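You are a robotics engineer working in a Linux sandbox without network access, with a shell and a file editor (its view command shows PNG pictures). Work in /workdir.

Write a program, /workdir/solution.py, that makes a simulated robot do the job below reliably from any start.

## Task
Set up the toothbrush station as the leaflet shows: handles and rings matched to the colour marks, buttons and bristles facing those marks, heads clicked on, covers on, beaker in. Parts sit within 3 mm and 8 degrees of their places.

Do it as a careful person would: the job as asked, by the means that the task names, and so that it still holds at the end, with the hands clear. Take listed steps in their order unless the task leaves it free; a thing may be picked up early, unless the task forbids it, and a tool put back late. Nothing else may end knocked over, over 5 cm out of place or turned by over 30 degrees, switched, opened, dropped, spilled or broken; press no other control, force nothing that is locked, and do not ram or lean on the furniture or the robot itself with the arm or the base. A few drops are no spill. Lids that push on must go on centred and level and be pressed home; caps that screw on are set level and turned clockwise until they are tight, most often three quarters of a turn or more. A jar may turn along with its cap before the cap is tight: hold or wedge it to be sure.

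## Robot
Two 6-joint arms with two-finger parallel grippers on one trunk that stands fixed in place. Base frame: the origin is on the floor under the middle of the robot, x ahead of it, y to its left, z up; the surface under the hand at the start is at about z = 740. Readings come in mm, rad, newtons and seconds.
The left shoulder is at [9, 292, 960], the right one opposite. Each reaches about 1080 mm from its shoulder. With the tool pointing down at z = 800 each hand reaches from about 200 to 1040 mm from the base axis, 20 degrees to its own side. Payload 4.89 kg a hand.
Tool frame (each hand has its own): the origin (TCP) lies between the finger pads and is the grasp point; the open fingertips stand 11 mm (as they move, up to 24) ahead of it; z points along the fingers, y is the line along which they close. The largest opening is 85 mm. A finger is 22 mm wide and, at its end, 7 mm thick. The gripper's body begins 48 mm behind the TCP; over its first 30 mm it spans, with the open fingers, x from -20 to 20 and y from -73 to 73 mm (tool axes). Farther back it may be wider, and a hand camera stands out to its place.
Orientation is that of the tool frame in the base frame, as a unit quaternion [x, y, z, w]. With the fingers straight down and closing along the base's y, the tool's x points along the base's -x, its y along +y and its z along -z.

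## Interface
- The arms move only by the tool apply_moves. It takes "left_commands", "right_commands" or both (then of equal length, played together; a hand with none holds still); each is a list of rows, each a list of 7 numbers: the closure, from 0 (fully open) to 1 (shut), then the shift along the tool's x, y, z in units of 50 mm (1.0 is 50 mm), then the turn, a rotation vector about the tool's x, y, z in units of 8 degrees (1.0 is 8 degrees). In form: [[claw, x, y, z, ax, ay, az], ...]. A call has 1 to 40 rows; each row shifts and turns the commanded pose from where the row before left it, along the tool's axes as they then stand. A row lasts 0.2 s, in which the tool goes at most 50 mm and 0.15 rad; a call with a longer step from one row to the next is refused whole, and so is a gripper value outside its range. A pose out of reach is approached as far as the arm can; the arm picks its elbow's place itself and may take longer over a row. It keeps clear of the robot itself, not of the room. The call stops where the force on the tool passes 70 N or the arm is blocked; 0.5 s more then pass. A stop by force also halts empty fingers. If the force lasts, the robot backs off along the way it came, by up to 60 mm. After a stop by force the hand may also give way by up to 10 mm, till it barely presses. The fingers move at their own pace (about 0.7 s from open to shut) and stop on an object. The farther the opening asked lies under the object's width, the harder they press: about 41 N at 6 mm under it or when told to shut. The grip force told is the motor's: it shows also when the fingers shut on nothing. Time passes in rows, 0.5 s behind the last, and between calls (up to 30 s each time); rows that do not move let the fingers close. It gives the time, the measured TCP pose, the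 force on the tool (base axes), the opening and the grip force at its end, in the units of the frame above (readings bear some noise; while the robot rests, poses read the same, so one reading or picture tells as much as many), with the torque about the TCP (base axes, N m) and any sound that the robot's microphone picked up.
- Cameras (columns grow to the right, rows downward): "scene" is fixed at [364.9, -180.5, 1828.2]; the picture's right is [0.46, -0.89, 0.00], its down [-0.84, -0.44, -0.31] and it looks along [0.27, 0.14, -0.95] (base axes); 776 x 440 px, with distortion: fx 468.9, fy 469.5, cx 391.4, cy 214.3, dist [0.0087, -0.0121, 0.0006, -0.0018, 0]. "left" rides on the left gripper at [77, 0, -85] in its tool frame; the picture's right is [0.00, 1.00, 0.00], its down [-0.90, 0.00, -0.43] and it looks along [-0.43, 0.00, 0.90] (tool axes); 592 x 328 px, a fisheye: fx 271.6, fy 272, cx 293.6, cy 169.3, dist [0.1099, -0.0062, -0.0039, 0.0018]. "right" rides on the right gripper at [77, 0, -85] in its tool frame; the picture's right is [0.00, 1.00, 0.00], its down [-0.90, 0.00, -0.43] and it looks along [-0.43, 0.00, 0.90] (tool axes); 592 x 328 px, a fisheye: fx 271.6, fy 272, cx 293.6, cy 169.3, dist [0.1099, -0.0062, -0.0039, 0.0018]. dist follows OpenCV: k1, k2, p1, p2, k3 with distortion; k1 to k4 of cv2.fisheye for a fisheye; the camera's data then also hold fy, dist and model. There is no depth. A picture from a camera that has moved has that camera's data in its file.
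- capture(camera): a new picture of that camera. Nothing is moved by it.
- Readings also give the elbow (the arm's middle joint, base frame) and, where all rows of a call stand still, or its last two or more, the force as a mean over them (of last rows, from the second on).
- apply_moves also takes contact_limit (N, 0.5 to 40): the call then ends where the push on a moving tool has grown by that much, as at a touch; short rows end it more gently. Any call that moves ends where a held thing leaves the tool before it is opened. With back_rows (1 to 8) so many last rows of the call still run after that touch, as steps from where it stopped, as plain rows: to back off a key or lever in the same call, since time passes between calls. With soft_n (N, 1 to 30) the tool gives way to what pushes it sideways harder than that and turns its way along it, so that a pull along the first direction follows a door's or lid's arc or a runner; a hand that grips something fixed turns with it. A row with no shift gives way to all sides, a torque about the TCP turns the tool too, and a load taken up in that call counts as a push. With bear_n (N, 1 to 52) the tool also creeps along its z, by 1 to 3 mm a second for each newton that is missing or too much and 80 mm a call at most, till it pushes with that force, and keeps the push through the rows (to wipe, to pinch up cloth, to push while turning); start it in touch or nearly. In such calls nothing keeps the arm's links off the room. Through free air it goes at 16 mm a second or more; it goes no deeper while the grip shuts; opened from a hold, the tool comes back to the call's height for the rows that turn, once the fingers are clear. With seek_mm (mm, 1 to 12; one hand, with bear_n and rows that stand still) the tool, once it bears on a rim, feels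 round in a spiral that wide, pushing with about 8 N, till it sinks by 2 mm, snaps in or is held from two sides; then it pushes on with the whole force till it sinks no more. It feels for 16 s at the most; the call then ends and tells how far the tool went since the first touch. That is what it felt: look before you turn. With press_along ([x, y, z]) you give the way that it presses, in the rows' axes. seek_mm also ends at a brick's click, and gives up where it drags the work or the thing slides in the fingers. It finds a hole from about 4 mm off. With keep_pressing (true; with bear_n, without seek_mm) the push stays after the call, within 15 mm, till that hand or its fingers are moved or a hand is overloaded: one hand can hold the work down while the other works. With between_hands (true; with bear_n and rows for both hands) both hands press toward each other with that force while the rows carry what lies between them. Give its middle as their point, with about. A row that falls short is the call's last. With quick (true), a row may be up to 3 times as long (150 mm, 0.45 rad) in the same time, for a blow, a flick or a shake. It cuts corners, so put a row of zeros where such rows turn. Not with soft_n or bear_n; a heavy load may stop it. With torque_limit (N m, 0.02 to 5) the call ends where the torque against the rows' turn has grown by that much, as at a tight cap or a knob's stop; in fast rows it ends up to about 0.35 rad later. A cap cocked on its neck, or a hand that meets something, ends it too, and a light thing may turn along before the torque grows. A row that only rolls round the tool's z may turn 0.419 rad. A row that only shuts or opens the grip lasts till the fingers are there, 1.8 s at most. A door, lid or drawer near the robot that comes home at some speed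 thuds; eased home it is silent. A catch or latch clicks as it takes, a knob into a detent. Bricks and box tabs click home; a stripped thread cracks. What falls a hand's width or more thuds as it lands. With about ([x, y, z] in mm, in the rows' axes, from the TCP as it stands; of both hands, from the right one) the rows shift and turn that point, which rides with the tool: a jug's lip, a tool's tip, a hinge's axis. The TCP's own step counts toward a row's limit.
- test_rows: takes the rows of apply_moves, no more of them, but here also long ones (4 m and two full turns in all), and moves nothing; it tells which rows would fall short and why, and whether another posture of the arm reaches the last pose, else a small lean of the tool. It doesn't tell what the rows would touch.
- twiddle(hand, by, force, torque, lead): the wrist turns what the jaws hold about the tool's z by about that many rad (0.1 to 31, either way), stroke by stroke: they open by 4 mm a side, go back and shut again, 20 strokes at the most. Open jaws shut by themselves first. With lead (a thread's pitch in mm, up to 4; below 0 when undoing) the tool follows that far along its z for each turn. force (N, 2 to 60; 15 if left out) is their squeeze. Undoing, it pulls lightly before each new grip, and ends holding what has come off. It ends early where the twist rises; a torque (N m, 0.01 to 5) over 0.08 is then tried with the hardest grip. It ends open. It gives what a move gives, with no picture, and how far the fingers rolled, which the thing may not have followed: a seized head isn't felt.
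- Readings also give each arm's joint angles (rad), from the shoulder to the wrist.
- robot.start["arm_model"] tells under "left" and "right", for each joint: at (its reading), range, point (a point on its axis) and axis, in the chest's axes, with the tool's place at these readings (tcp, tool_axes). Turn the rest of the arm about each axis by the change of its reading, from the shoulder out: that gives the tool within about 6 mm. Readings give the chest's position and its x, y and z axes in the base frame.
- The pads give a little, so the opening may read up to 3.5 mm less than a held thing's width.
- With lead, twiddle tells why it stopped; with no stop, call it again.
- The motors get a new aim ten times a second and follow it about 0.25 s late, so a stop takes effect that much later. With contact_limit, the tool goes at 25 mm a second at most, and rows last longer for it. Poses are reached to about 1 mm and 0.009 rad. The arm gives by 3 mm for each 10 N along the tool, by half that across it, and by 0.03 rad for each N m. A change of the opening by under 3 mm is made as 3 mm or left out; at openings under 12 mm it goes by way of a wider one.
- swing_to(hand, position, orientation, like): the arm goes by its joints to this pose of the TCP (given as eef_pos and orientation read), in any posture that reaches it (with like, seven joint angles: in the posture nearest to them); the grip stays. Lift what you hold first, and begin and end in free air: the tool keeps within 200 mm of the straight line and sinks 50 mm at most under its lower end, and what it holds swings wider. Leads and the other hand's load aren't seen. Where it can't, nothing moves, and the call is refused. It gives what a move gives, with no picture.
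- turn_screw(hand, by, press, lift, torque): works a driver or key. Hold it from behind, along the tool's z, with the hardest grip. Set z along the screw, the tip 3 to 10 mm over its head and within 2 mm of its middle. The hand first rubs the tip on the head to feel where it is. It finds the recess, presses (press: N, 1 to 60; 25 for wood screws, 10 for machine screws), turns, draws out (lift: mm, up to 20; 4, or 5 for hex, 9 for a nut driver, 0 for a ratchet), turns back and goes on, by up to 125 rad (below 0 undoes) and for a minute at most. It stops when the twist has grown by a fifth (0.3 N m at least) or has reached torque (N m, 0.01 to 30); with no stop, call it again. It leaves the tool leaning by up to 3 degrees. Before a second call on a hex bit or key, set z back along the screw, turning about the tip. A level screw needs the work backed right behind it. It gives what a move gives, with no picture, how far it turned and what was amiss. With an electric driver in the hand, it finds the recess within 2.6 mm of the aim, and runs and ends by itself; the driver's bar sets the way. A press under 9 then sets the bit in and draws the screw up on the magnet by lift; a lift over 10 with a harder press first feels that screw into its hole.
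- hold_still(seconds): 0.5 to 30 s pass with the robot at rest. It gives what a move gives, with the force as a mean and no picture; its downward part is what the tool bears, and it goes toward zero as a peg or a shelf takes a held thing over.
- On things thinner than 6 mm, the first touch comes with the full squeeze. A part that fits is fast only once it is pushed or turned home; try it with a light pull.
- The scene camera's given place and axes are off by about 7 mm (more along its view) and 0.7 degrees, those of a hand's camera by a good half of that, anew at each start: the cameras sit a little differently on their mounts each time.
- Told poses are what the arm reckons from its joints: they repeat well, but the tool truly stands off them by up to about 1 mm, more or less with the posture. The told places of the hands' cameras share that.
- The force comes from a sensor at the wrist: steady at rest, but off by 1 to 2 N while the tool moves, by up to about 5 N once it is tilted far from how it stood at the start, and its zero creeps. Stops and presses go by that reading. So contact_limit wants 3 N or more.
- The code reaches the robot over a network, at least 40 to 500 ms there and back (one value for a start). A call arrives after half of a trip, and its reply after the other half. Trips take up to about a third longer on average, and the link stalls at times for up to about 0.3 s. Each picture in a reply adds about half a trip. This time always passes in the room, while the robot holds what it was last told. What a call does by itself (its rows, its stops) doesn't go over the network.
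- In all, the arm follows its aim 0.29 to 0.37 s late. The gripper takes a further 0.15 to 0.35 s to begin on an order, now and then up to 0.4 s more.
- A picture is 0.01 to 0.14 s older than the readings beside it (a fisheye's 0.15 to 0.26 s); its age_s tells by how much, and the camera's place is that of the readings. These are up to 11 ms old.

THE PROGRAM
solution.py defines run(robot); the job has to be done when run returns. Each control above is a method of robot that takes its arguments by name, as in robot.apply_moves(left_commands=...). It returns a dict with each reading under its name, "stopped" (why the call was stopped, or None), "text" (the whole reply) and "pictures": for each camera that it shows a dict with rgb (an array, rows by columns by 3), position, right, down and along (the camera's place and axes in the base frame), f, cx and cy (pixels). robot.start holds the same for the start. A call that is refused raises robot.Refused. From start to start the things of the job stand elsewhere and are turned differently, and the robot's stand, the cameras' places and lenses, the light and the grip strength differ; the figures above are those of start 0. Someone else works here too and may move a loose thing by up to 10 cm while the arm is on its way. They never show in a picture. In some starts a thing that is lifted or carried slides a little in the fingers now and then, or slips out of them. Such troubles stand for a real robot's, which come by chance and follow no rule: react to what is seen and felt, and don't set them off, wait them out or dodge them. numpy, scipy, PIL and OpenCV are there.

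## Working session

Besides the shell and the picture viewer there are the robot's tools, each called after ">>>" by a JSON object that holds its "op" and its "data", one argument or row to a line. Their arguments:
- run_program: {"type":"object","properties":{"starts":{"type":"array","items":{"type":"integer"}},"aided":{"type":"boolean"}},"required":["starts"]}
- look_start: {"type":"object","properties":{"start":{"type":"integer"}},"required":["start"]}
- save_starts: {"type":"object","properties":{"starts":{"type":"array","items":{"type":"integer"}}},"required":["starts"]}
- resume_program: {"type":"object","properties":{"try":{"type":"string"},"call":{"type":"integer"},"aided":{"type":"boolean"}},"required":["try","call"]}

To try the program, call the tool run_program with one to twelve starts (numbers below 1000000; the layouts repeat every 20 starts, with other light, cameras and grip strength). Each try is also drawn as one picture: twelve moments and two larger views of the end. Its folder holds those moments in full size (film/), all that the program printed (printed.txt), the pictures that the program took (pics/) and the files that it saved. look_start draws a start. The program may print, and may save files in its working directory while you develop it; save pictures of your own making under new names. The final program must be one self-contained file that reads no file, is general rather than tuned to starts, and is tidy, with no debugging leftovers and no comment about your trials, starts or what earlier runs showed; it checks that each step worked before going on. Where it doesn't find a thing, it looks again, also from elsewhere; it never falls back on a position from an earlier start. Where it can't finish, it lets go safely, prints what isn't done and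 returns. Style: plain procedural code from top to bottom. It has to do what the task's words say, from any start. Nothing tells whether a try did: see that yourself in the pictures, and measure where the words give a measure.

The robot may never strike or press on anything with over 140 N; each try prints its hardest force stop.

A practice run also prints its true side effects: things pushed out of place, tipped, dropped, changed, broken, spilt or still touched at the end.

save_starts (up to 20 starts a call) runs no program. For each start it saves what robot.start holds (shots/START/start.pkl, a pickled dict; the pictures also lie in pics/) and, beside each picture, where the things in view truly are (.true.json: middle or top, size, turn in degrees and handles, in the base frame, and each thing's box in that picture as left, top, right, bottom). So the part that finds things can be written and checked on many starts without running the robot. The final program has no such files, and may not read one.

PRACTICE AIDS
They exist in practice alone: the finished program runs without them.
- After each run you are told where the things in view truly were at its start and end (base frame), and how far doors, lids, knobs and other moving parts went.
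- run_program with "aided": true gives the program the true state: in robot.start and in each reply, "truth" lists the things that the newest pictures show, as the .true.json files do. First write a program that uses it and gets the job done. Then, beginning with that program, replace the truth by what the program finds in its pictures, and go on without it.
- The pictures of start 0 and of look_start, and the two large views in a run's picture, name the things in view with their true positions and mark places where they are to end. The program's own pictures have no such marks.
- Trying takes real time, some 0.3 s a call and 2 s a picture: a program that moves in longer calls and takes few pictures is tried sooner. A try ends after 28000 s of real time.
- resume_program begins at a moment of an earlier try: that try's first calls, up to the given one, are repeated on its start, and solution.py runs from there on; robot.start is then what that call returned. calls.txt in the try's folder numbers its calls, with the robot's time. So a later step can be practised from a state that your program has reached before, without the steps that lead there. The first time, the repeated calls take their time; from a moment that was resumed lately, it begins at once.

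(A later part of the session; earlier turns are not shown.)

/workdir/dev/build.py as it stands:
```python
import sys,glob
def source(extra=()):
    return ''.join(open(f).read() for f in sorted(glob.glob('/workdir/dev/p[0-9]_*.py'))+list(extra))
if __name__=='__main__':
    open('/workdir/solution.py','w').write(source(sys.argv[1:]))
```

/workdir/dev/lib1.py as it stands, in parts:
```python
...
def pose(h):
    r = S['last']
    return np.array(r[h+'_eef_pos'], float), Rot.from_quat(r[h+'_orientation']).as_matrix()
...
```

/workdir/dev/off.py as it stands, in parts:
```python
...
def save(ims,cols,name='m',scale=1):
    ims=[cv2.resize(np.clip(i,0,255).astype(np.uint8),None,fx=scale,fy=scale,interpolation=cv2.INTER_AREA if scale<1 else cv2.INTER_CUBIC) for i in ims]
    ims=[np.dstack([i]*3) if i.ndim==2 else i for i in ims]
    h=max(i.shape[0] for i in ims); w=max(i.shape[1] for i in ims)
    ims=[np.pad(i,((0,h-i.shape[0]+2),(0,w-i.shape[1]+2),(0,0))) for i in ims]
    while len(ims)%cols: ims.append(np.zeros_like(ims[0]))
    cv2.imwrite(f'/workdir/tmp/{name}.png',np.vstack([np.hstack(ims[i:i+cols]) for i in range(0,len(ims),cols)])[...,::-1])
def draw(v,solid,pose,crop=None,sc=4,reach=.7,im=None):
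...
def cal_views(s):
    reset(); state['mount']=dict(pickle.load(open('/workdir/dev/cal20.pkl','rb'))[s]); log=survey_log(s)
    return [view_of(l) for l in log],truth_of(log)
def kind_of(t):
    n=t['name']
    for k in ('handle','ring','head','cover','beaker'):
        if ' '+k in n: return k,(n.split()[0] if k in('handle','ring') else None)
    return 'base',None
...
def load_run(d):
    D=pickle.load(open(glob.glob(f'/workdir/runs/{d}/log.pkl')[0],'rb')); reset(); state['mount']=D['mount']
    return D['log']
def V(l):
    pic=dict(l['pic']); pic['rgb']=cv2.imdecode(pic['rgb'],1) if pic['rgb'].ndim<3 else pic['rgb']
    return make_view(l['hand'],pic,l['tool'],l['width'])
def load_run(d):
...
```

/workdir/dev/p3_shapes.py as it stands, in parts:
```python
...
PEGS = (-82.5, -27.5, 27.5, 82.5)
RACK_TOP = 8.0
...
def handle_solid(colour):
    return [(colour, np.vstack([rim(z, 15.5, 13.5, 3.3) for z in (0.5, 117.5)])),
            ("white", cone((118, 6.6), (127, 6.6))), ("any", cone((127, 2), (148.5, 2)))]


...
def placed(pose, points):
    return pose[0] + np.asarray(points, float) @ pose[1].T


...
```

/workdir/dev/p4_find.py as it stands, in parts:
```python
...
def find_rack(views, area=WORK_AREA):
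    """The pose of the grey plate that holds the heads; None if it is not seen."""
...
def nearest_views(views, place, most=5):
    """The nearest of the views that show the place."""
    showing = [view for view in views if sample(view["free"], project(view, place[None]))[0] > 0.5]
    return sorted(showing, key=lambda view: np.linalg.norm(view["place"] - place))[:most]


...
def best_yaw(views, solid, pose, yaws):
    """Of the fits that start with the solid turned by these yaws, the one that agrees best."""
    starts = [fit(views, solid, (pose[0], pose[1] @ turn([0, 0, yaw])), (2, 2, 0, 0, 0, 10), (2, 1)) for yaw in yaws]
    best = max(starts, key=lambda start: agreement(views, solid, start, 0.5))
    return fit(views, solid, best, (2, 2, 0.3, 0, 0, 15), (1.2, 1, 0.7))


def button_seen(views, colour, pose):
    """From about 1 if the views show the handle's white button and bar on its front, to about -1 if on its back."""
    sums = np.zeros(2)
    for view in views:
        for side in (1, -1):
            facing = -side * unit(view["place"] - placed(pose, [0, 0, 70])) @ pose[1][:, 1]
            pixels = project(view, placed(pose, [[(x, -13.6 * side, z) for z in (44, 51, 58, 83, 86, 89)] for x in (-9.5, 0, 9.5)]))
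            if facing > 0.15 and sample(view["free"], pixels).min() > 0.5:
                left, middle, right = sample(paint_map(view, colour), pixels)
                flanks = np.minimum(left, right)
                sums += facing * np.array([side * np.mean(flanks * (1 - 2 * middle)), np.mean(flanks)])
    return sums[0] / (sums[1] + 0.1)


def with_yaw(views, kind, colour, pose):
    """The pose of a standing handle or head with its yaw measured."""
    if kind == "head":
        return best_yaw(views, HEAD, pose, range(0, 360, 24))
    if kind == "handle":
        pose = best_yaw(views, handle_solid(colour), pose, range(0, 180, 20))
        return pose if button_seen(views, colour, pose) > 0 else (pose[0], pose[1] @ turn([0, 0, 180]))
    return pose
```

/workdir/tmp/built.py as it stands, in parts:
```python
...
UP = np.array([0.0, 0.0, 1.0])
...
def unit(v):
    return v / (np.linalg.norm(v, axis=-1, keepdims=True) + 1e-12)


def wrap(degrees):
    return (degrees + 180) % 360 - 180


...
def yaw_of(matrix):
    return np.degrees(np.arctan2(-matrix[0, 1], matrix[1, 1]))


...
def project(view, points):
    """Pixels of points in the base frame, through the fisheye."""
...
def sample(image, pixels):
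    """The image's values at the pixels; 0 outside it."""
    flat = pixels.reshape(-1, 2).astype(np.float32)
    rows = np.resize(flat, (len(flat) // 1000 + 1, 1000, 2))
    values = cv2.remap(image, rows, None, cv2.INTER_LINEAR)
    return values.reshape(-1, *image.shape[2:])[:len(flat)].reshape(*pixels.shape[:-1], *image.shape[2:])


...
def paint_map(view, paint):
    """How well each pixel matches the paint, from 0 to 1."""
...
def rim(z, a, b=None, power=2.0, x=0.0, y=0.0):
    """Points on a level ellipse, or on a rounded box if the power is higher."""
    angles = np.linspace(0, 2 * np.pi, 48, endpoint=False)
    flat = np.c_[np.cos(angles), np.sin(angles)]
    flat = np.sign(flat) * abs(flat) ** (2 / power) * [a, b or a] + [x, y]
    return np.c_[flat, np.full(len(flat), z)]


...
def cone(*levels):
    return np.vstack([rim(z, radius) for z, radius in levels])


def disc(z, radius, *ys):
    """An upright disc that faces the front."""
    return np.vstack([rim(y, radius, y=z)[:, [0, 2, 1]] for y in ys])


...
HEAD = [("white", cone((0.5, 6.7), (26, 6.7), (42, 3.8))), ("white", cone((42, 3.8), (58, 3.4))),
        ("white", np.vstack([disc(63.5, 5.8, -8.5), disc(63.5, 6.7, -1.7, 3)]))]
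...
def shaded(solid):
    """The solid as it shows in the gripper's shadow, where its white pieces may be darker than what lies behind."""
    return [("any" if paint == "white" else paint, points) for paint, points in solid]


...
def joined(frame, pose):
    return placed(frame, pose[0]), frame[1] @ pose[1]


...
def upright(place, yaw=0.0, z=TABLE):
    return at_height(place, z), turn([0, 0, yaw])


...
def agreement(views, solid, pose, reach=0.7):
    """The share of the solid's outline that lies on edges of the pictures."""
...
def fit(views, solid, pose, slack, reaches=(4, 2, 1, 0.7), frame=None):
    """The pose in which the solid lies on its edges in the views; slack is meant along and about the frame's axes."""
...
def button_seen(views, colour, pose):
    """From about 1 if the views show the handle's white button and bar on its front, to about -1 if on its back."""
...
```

```bash
cd /workdir && cat > tmp/b1.py <<'EOF'
exec(open('/workdir/dev/off.py').read())
def picks(kind):
    for s in range(6):
        L=load_run(f'018_start{s}')
        for i,l in enumerate(L):
            if l.get('part','').startswith(kind) and l['tag']=='pick_up':
                p=joined(l['tool'],l['before'])
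                T=[t for j in range(i-6,i) for t in L[j]['truth'] if ' '+kind in t['name'] and np.linalg.norm(t['centre'][:2]-p[0][:2])<8]
                yield s,i,[V(L[j]) for j in range(i-6,i+1)],upright(p[0],yaw_of(p[1]),748 if kind=='head' else 740),(T[0] if T else None),l['part'].split()[-1]
def head(r=6.55,z1=26,r2=3.65,z2=42,r3=3.3,zd=63.7,rd=6.6,rb=4.9,yb=-8.3,y0=-1.7,y1=1.3,rk=5.6,y2=3):
    return [("any", cone((0.5, r), (z1, r), (z2, r2))), ("any", cone((z2, r2), (58, r3))),("any",disc(zd,rb,yb,y0)),("any",np.vstack([disc(zd,rd,y0,y1),disc(zd,rk,y2)]))]
EOF
cat > tmp/b2.py <<'EOF'
exec(open('/workdir/tmp/b1.py').read())
P=list(picks('head'))
par=dict(r=6.55,z1=26,r2=3.65,z2=42,r3=3.3,zd=63.7,rd=6.6,rb=4.9,yb=-8.3,y0=-1.7,y1=1.3,rk=5.6,y2=3)
for it in range(3):
    S=head(**par); poses=[fit(vs[:6],S,p,(3,3,0,0,0,8),(2,1,.7)) for s,i,vs,p,t,c in P]
    sc=lambda par:np.mean([agreement([vs[1],vs[4],vs[5]],head(**par),p,.35) for (s,i,vs,_,t,c),p in zip(P,poses)])
    best=sc(par)
    for k in par:
        for d in (1,-1):
            while True:
                q=dict(par); q[k]=round(q[k]+d*(.8 if k in('z1','z2') else .2),2); b=sc(q)
                if b>best+1e-4: best,par=b,q
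                else: break
    print(round(best,3),par)
for name,S in (('old',shaded(HEAD)),('new',head(**par))):
    for sel in ((0,1,2),(3,4),(5,),(3,4,5),(0,1,2,3,4,5),(6,)):
        e=[wrap(yaw_of(fit([vs[k] for k in sel],S,p,(3,3,0,0,0,15),(2,1,.7,.7))[1])-t['yaw']) for s,i,vs,p,t,c in P if t]
        print(name,sel,len(e),'%.1f %.1f'%(np.mean(e),np.std(e)),np.round(e).astype(int))
EOF
time python3 tmp/b2.py
```

```text
0.578 {'r': 6.55, 'z1': 24.4, 'r2': 3.65, 'z2': 42, 'r3': 3.3, 'zd': 64.1, 'rd': 6.6, 'rb': 5.1, 'yb': -8.3, 'y0': -1.7, 'y1': 1.3, 'rk': 5.6, 'y2': 3}
0.588 {'r': 6.55, 'z1': 25.2, 'r2': 3.65, 'z2': 42, 'r3': 3.3, 'zd': 64.3, 'rd': 6.6, 'rb': 5.1, 'yb': -8.3, 'y0': -1.9, 'y1': 1.3, 'rk': 5.6, 'y2': 3}
0.586 {'r': 6.55, 'z1': 25.2, 'r2': 3.65, 'z2': 42, 'r3': 3.3, 'zd': 64.3, 'rd': 6.6, 'rb': 5.1, 'yb': -8.3, 'y0': -2.1, 'y1': 1.1, 'rk': 5.6, 'y2': 3}
old (0, 1, 2) 13 -1.5 2.4 [-2 -2 -2 -2  5  0  1  0 -2 -2 -5 -5 -2]
old (3, 4) 13 0.5 1.8 [ 1  2  2  0  0  1 -1 -1  4 -1  1  1 -3]
old (5,) 13 0.3 2.4 [ 1  1  0 -1 -4 -3 -3  1  2  5  2  2  0]
old (3, 4, 5) 13 0.7 2.6 [ 1  1  2  0  0 -3 -3  0  3  7  2  2 -1]
old (0, 1, 2, 3, 4, 5) 13 -0.0 1.6 [ 1  1  2  0  0 -3 -3  0  1 -1  2  2 -1]
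old (6,) 13 -0.4 2.5 [ 0  3  0 -1  1 -1 -1  0  1 -2 -7  4 -2]
new (0, 1, 2) 13 -1.4 2.3 [ 1 -5 -2 -1  4  2 -2 -3 -2 -4 -2 -3 -2]
new (3, 4) 13 0.9 3.2 [ 3 -3  0  4  2 -5 -1 -1  0  8  2  0  3]
new (5,) 13 0.6 1.5 [ 1  1  1 -2  2 -1 -2  2  0  4  0  1  0]
new (3, 4, 5) 13 0.2 1.4 [ 1  1  1 -2  3 -1 -2  1  0 -2  1  1  0]
new (0, 1, 2, 3, 4, 5) 13 0.5 1.3 [ 1  1  1 -1  3 -1 -2  1  0  1  1  1  1]
new (6,) 13 -1.5 3.5 [  0   2   0  -1 -11  -1  -1   1  -1  -2  -6   4  -3]
real	0m17.933s
user	0m17.329s
sys	0m0.497s
```

```bash
cd /workdir && cat > tmp/b3.py <<'EOF'
exec(open('/workdir/tmp/b1.py').read())
P=list(picks('handle'))
def handle(colour,a=15.5,b=13.5,p=3.3,z=117.5,zb=115,da=0,rn=6.6,zn=127,rs=2,zs=148.5):
    return [(colour, np.vstack([rim(.5,a,b,p),rim(zb,a,b,p),rim(z,a-da,b-da,p)])),("any", cone((118, rn), (zn, rn))), ("any", cone((zn, rs), (zs, rs)))]
par=dict(a=15.5,b=13.5,p=3.3,z=117.5,zb=115,da=0.,rn=6.6,zn=127,rs=2,zs=148.5)
for it in range(2):
    poses=[fit(vs[:6],handle(c,**par),p,(3,3,0,0,0,8),(2,1,.7)) for s,i,vs,p,t,c in P]
    sc=lambda par:np.mean([agreement([vs[1],vs[4],vs[5]],handle(c,**par),p,.35) for (s,i,vs,_,t,c),p in zip(P,poses)])
    best=sc(par)
    for k in par:
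        for d in (1,-1):
            while True:
                q=dict(par); q[k]=round(q[k]+d*(.5 if k in('zb','zn','zs') else .2),2); b=sc(q)
                if b>best+1e-4: best,par=b,q
                else: break
    print(round(best,3),par)
for name,pp in (('old',{}),('new',par)):
    for sel in ((0,1,2),(3,4),(5,),(3,4,5),(0,1,2,3,4,5),(6,)):
        e=[wrap(2*(yaw_of(fit([vs[k] for k in sel],handle(c,**pp),p,(3,3,0,0,0,15),(2,1,.7,.7))[1])-t['yaw']))/2 for s,i,vs,p,t,c in P if t]
        print(name,sel,len(e),'%.1f %.1f'%(np.mean(e),np.std(e)),np.round(e).astype(int) if name=='new' else '')
print([round(button_seen(vs[:3],c,p),2) for s,i,vs,p,t,c in P])
s,i,vs,p,t,c=P[6]; print(s,i,c,p[0],t['yaw'],[yaw_of(v['tool'][1]).round() for v in vs[:3]])
save([draw(v,handle(c,**par),p,60,3) for v in vs[:6]],6)
EOF
time python3 tmp/b3.py
```

```text
0.6 {'a': 15.3, 'b': 13.5, 'p': 3.3, 'z': 117.5, 'zb': 115, 'da': 0.0, 'rn': 6.8, 'zn': 127.5, 'rs': 2, 'zs': 148.5}
0.6 {'a': 15.3, 'b': 13.5, 'p': 3.3, 'z': 117.5, 'zb': 115, 'da': 0.0, 'rn': 6.6, 'zn': 127.5, 'rs': 2, 'zs': 148.5}
old (0, 1, 2) 24 0.1 2.0 
old (3, 4) 24 0.6 1.8 
old (5,) 24 3.5 9.9 
old (3, 4, 5) 24 2.2 8.1 
old (0, 1, 2, 3, 4, 5) 24 0.5 1.3 
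old (6,) 24 -0.3 9.1 
new (0, 1, 2) 24 0.0 2.1 [ 0  2 -1  4 -3  1  4  0 -1  0 -1  1 -1 -2  1 -1  2  4 -4 -4  1 -1  1  0]
new (3, 4) 24 0.8 2.6 [ 1  0 -1  0 -1  0  3 -1 -1  0  1  0  0  1 -1 -1  3  1 12 -1  1  1  1  0]
new (5,) 24 2.8 7.8 [ 1  1 -1  1 -1  1  3 -3  1  0  1  0  1  3  0 -1  2 33 22  1  1  1  0  1]
new (3, 4, 5) 24 2.2 8.0 [ 1  0 -1  1 -1  1  3 -2  0  0  1  0  0  2  0 -1  2  5 40  0  1  1  0  0]
new (0, 1, 2, 3, 4, 5) 24 0.5 1.2 [ 1  1 -1  0 -1  0  3 -2  0  0  1  0  0  2  0 -1  2  2  2  0  0  0  0  0]
new (6,) 24 -0.4 9.0 [ -7  -8  -1   6  -5  11   9 -12 -11 -10  -4   3  -7  -7   6 -15   0  15  10  18  -5  12  -3  -5]
[np.float64(0.78), np.float64(0.75), np.float64(0.87), np.float64(0.75), np.float64(0.89), np.float64(0.81), np.float64(0.0), np.float64(0.16), np.float64(0.92), np.float64(0.91), np.float64(0.79), np.float64(0.86), np.float64(0.73), np.float64(0.91), np.float64(0.74), np.float64(0.89), np.float64(0.82), np.float64(0.45), np.float64(0.79), np.float64(0.79), np.float64(0.89), np.float64(0.84), np.float64(0.9), np.float64(0.88)]
1 54 purple [646.59 322.93 740.  ] -124.0 [np.float64(-51.0), np.float64(4.0), np.float64(59.0)]
real	0m18.246s
user	0m16.691s
sys	0m1.702s
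```

View /workdir/tmp/m.png

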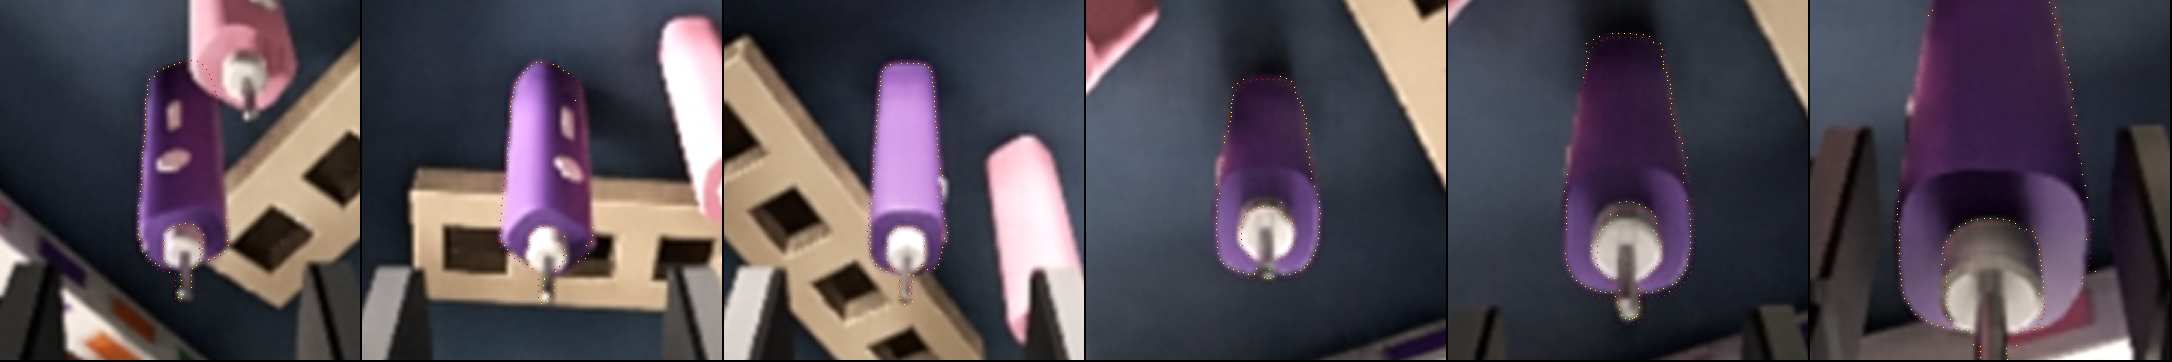

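```bash
cd /workdir && python3 - <<'EOF'
s=open('dev/p3_shapes.py').read()
a=s.index('HEAD = '); b=s.index('COVER = ')
s=s[:a]+'''HEAD = [("white", cone((0.5, 6.55), (25.2, 6.55), (42, 3.65))), ("white", cone((42, 3.65), (58, 3.3))),
        ("white", disc(64.2, 5.1, -8.3, -2)), ("white", np.vstack([disc(64.2, 6.6, -2, 1.2), disc(64.2, 5.6, 3)]))]
'''+s[b:]
s=s.replace("rim(z, 15.5, 13.5, 3.3)","rim(z, 15.3, 13.5, 3.3)").replace("(127, 6.6)","(127.5, 6.6)").replace("(127, 2)","(127.5, 2)")
open('dev/p3_shapes.py','w').write(s)
s=open('dev/p4_find.py').read()
a=s.index('def button_seen'); b=s.index('def with_yaw')
s=s[:a]+'''def button_seen(views, pose):
    """Well over 0 if the views show the handle's white button and bar on its front, well under 0 if on its back."""
    total = 0.0
    for view in views:
        for side in (1, -1):
            facing = -side * unit(view["place"] - placed(pose, [0, 0, 70])) @ pose[1][:, 1]
            spots = [[(x, -14 * side, z) for x in (-9.5, 0, 9.5)] for z in (30, 46, 56, 71, 86, 102)]
            pixels = project(view, placed(pose, spots))
            if facing > 0.15 and sample(view["free"], pixels).min() > 0.5:
                white = np.log(sample(paint_map(view, "white"), pixels) + 0.03)
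                bar = min(white[1:3, 1]) - max(white[0, 1], white[3, 1], white[1:3, ::2].min())
                button = white[4, 1] - max(white[3, 1], white[5, 1], white[4, ::2].min())
                total += side * np.clip([bar, button], 0, 0.3).sum()
    return total


'''+s[b:]
s=s.replace("button_seen(views, colour, pose) > 0","button_seen(views, pose) > 0").replace("(2, 2, 0.3, 0, 0, 15)","(2, 2, 0, 0, 0, 15)")
open('dev/p4_find.py','w').write(s)
EOF
cat > tmp/b4.py <<'EOF'
exec(open('/workdir/tmp/b1.py').read())
print([float(round(button_seen(vs[:3],upright(p[0],t['yaw'])),2)) for s,i,vs,p,t,c in picks('handle')])
o=[];hd=[]
for s in range(20):
    Vs,T=cal_views(s)
    for t in T:
        k,c=kind_of(t)
        if k=='handle': o.append(button_seen(nearest_views(Vs[:12],np.array(t['centre'],float),6),upright(t['centre'],t['yaw'])))
    r=find_rack(Vs[:12])
    for x in PEGS:
        p=joined(r,upright((x,0),0,RACK_TOP)); nv=nearest_views(Vs[:12],p[0]+UP*35,4); q=with_yaw(nv,'head',None,p); hd.append(agreement(nv,HEAD,q,1.2))
print(np.sort(o)[:25]); print('heads',np.sort(hd)[:12],np.median(hd))
e=[]
for s in (0,3,5):
    L=load_run(f'018_start{s}'); Vs=[V(l) for l in L[:12]]; r=find_rack(Vs); late=[V(l) for l in L[185:] if l['tag']=='check_up_on']
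    for x in PEGS:
        p=joined(r,upright((x,0),0,RACK_TOP)); nv=nearest_views(late,p[0]+UP*35,3); q=with_yaw(nv,'head',None,p); e.append(agreement(nv,HEAD,q,1.2))
print('empty',np.array(e))
for s in (1,3,5):
    C=pickle.load(open(f'/workdir/runs/018_start{s}/log.pkl','rb'))['calls']
    print(s,[(c[4][c[2]+'_eef_pos'][2],c[4][c[2]+'_ft_force'][2],c[4]['heard'] or '') for j,c in enumerate(C[:-1]) if c[1]=='click_home' or C[j+1][1]=='click_home'])
EOF
python3 tmp/b4.py
```

```text
[0.6000000238418579, 1.2000000476837158, 1.2000000476837158, 0.800000011920929, -0.03999999910593033, 1.2000000476837158, 1.2000000476837158, 0.6000000238418579, 0.0, -0.019999999552965164, 1.2000000476837158, 0.6000000238418579, 1.2000000476837158, -0.029999999329447746, 0.6000000238418579, 0.0, 1.1799999475479126, 1.2000000476837158, 1.2000000476837158, 0.0, 0.0, 1.590000033378601, 0.0, 0.5899999737739563]
[-0.3  -0.1  -0.03 -0.01 -0.01 -0.01 -0.01 -0.   -0.   -0.    0.    0.    0.    0.12  0.17  0.41  0.48  0.52  0.56  0.57  0.58  0.58  0.58  0.59  0.59]
heads [0.25 0.28 0.29 0.31 0.32 0.34 0.36 0.36 0.37 0.38 0.39 0.39] 0.49067995361495886
empty [0.06 0.05 0.04 0.09 0.04 0.1  0.08 0.11 0.02 0.04 0.06 0.12]
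1 [(932.7, 0.4, ''), (924.8, 30.1, ''), (912.2, 18.5, 'snap'), (927.5, 0.1, ''), (913.3, 29.3, 'snap'), (928.1, -0.1, ''), (913.4, 25.7, ''), (911.6, 38.3, ''), (914.6, 1.2, ''), (913.1, 28.8, ''), (911.7, 38.2, '')]
3 [(928.6, 0.6, ''), (914.3, 30.3, 'snap'), (928.0, 0.3, ''), (913.9, 24.0, 'snap'), (928.5, 0.5, ''), (918.8, 29.9, ''), (912.2, 37.1, 'snap'), (928.9, -0.1, ''), (914.7, 29.6, 'snap')]
5 [(929.3, 0.9, ''), (919.2, 29.7, ''), (913.0, 38.6, 'snap'), (929.4, 0.6, ''), (919.4, 29.2, ''), (912.9, 40.9, 'snap'), (928.8, -0.2, ''), (919.5, 28.4, ''), (912.9, 36.5, 'snap'), (928.1, 0.7, ''), (913.4, 30.2, 'snap')]
```

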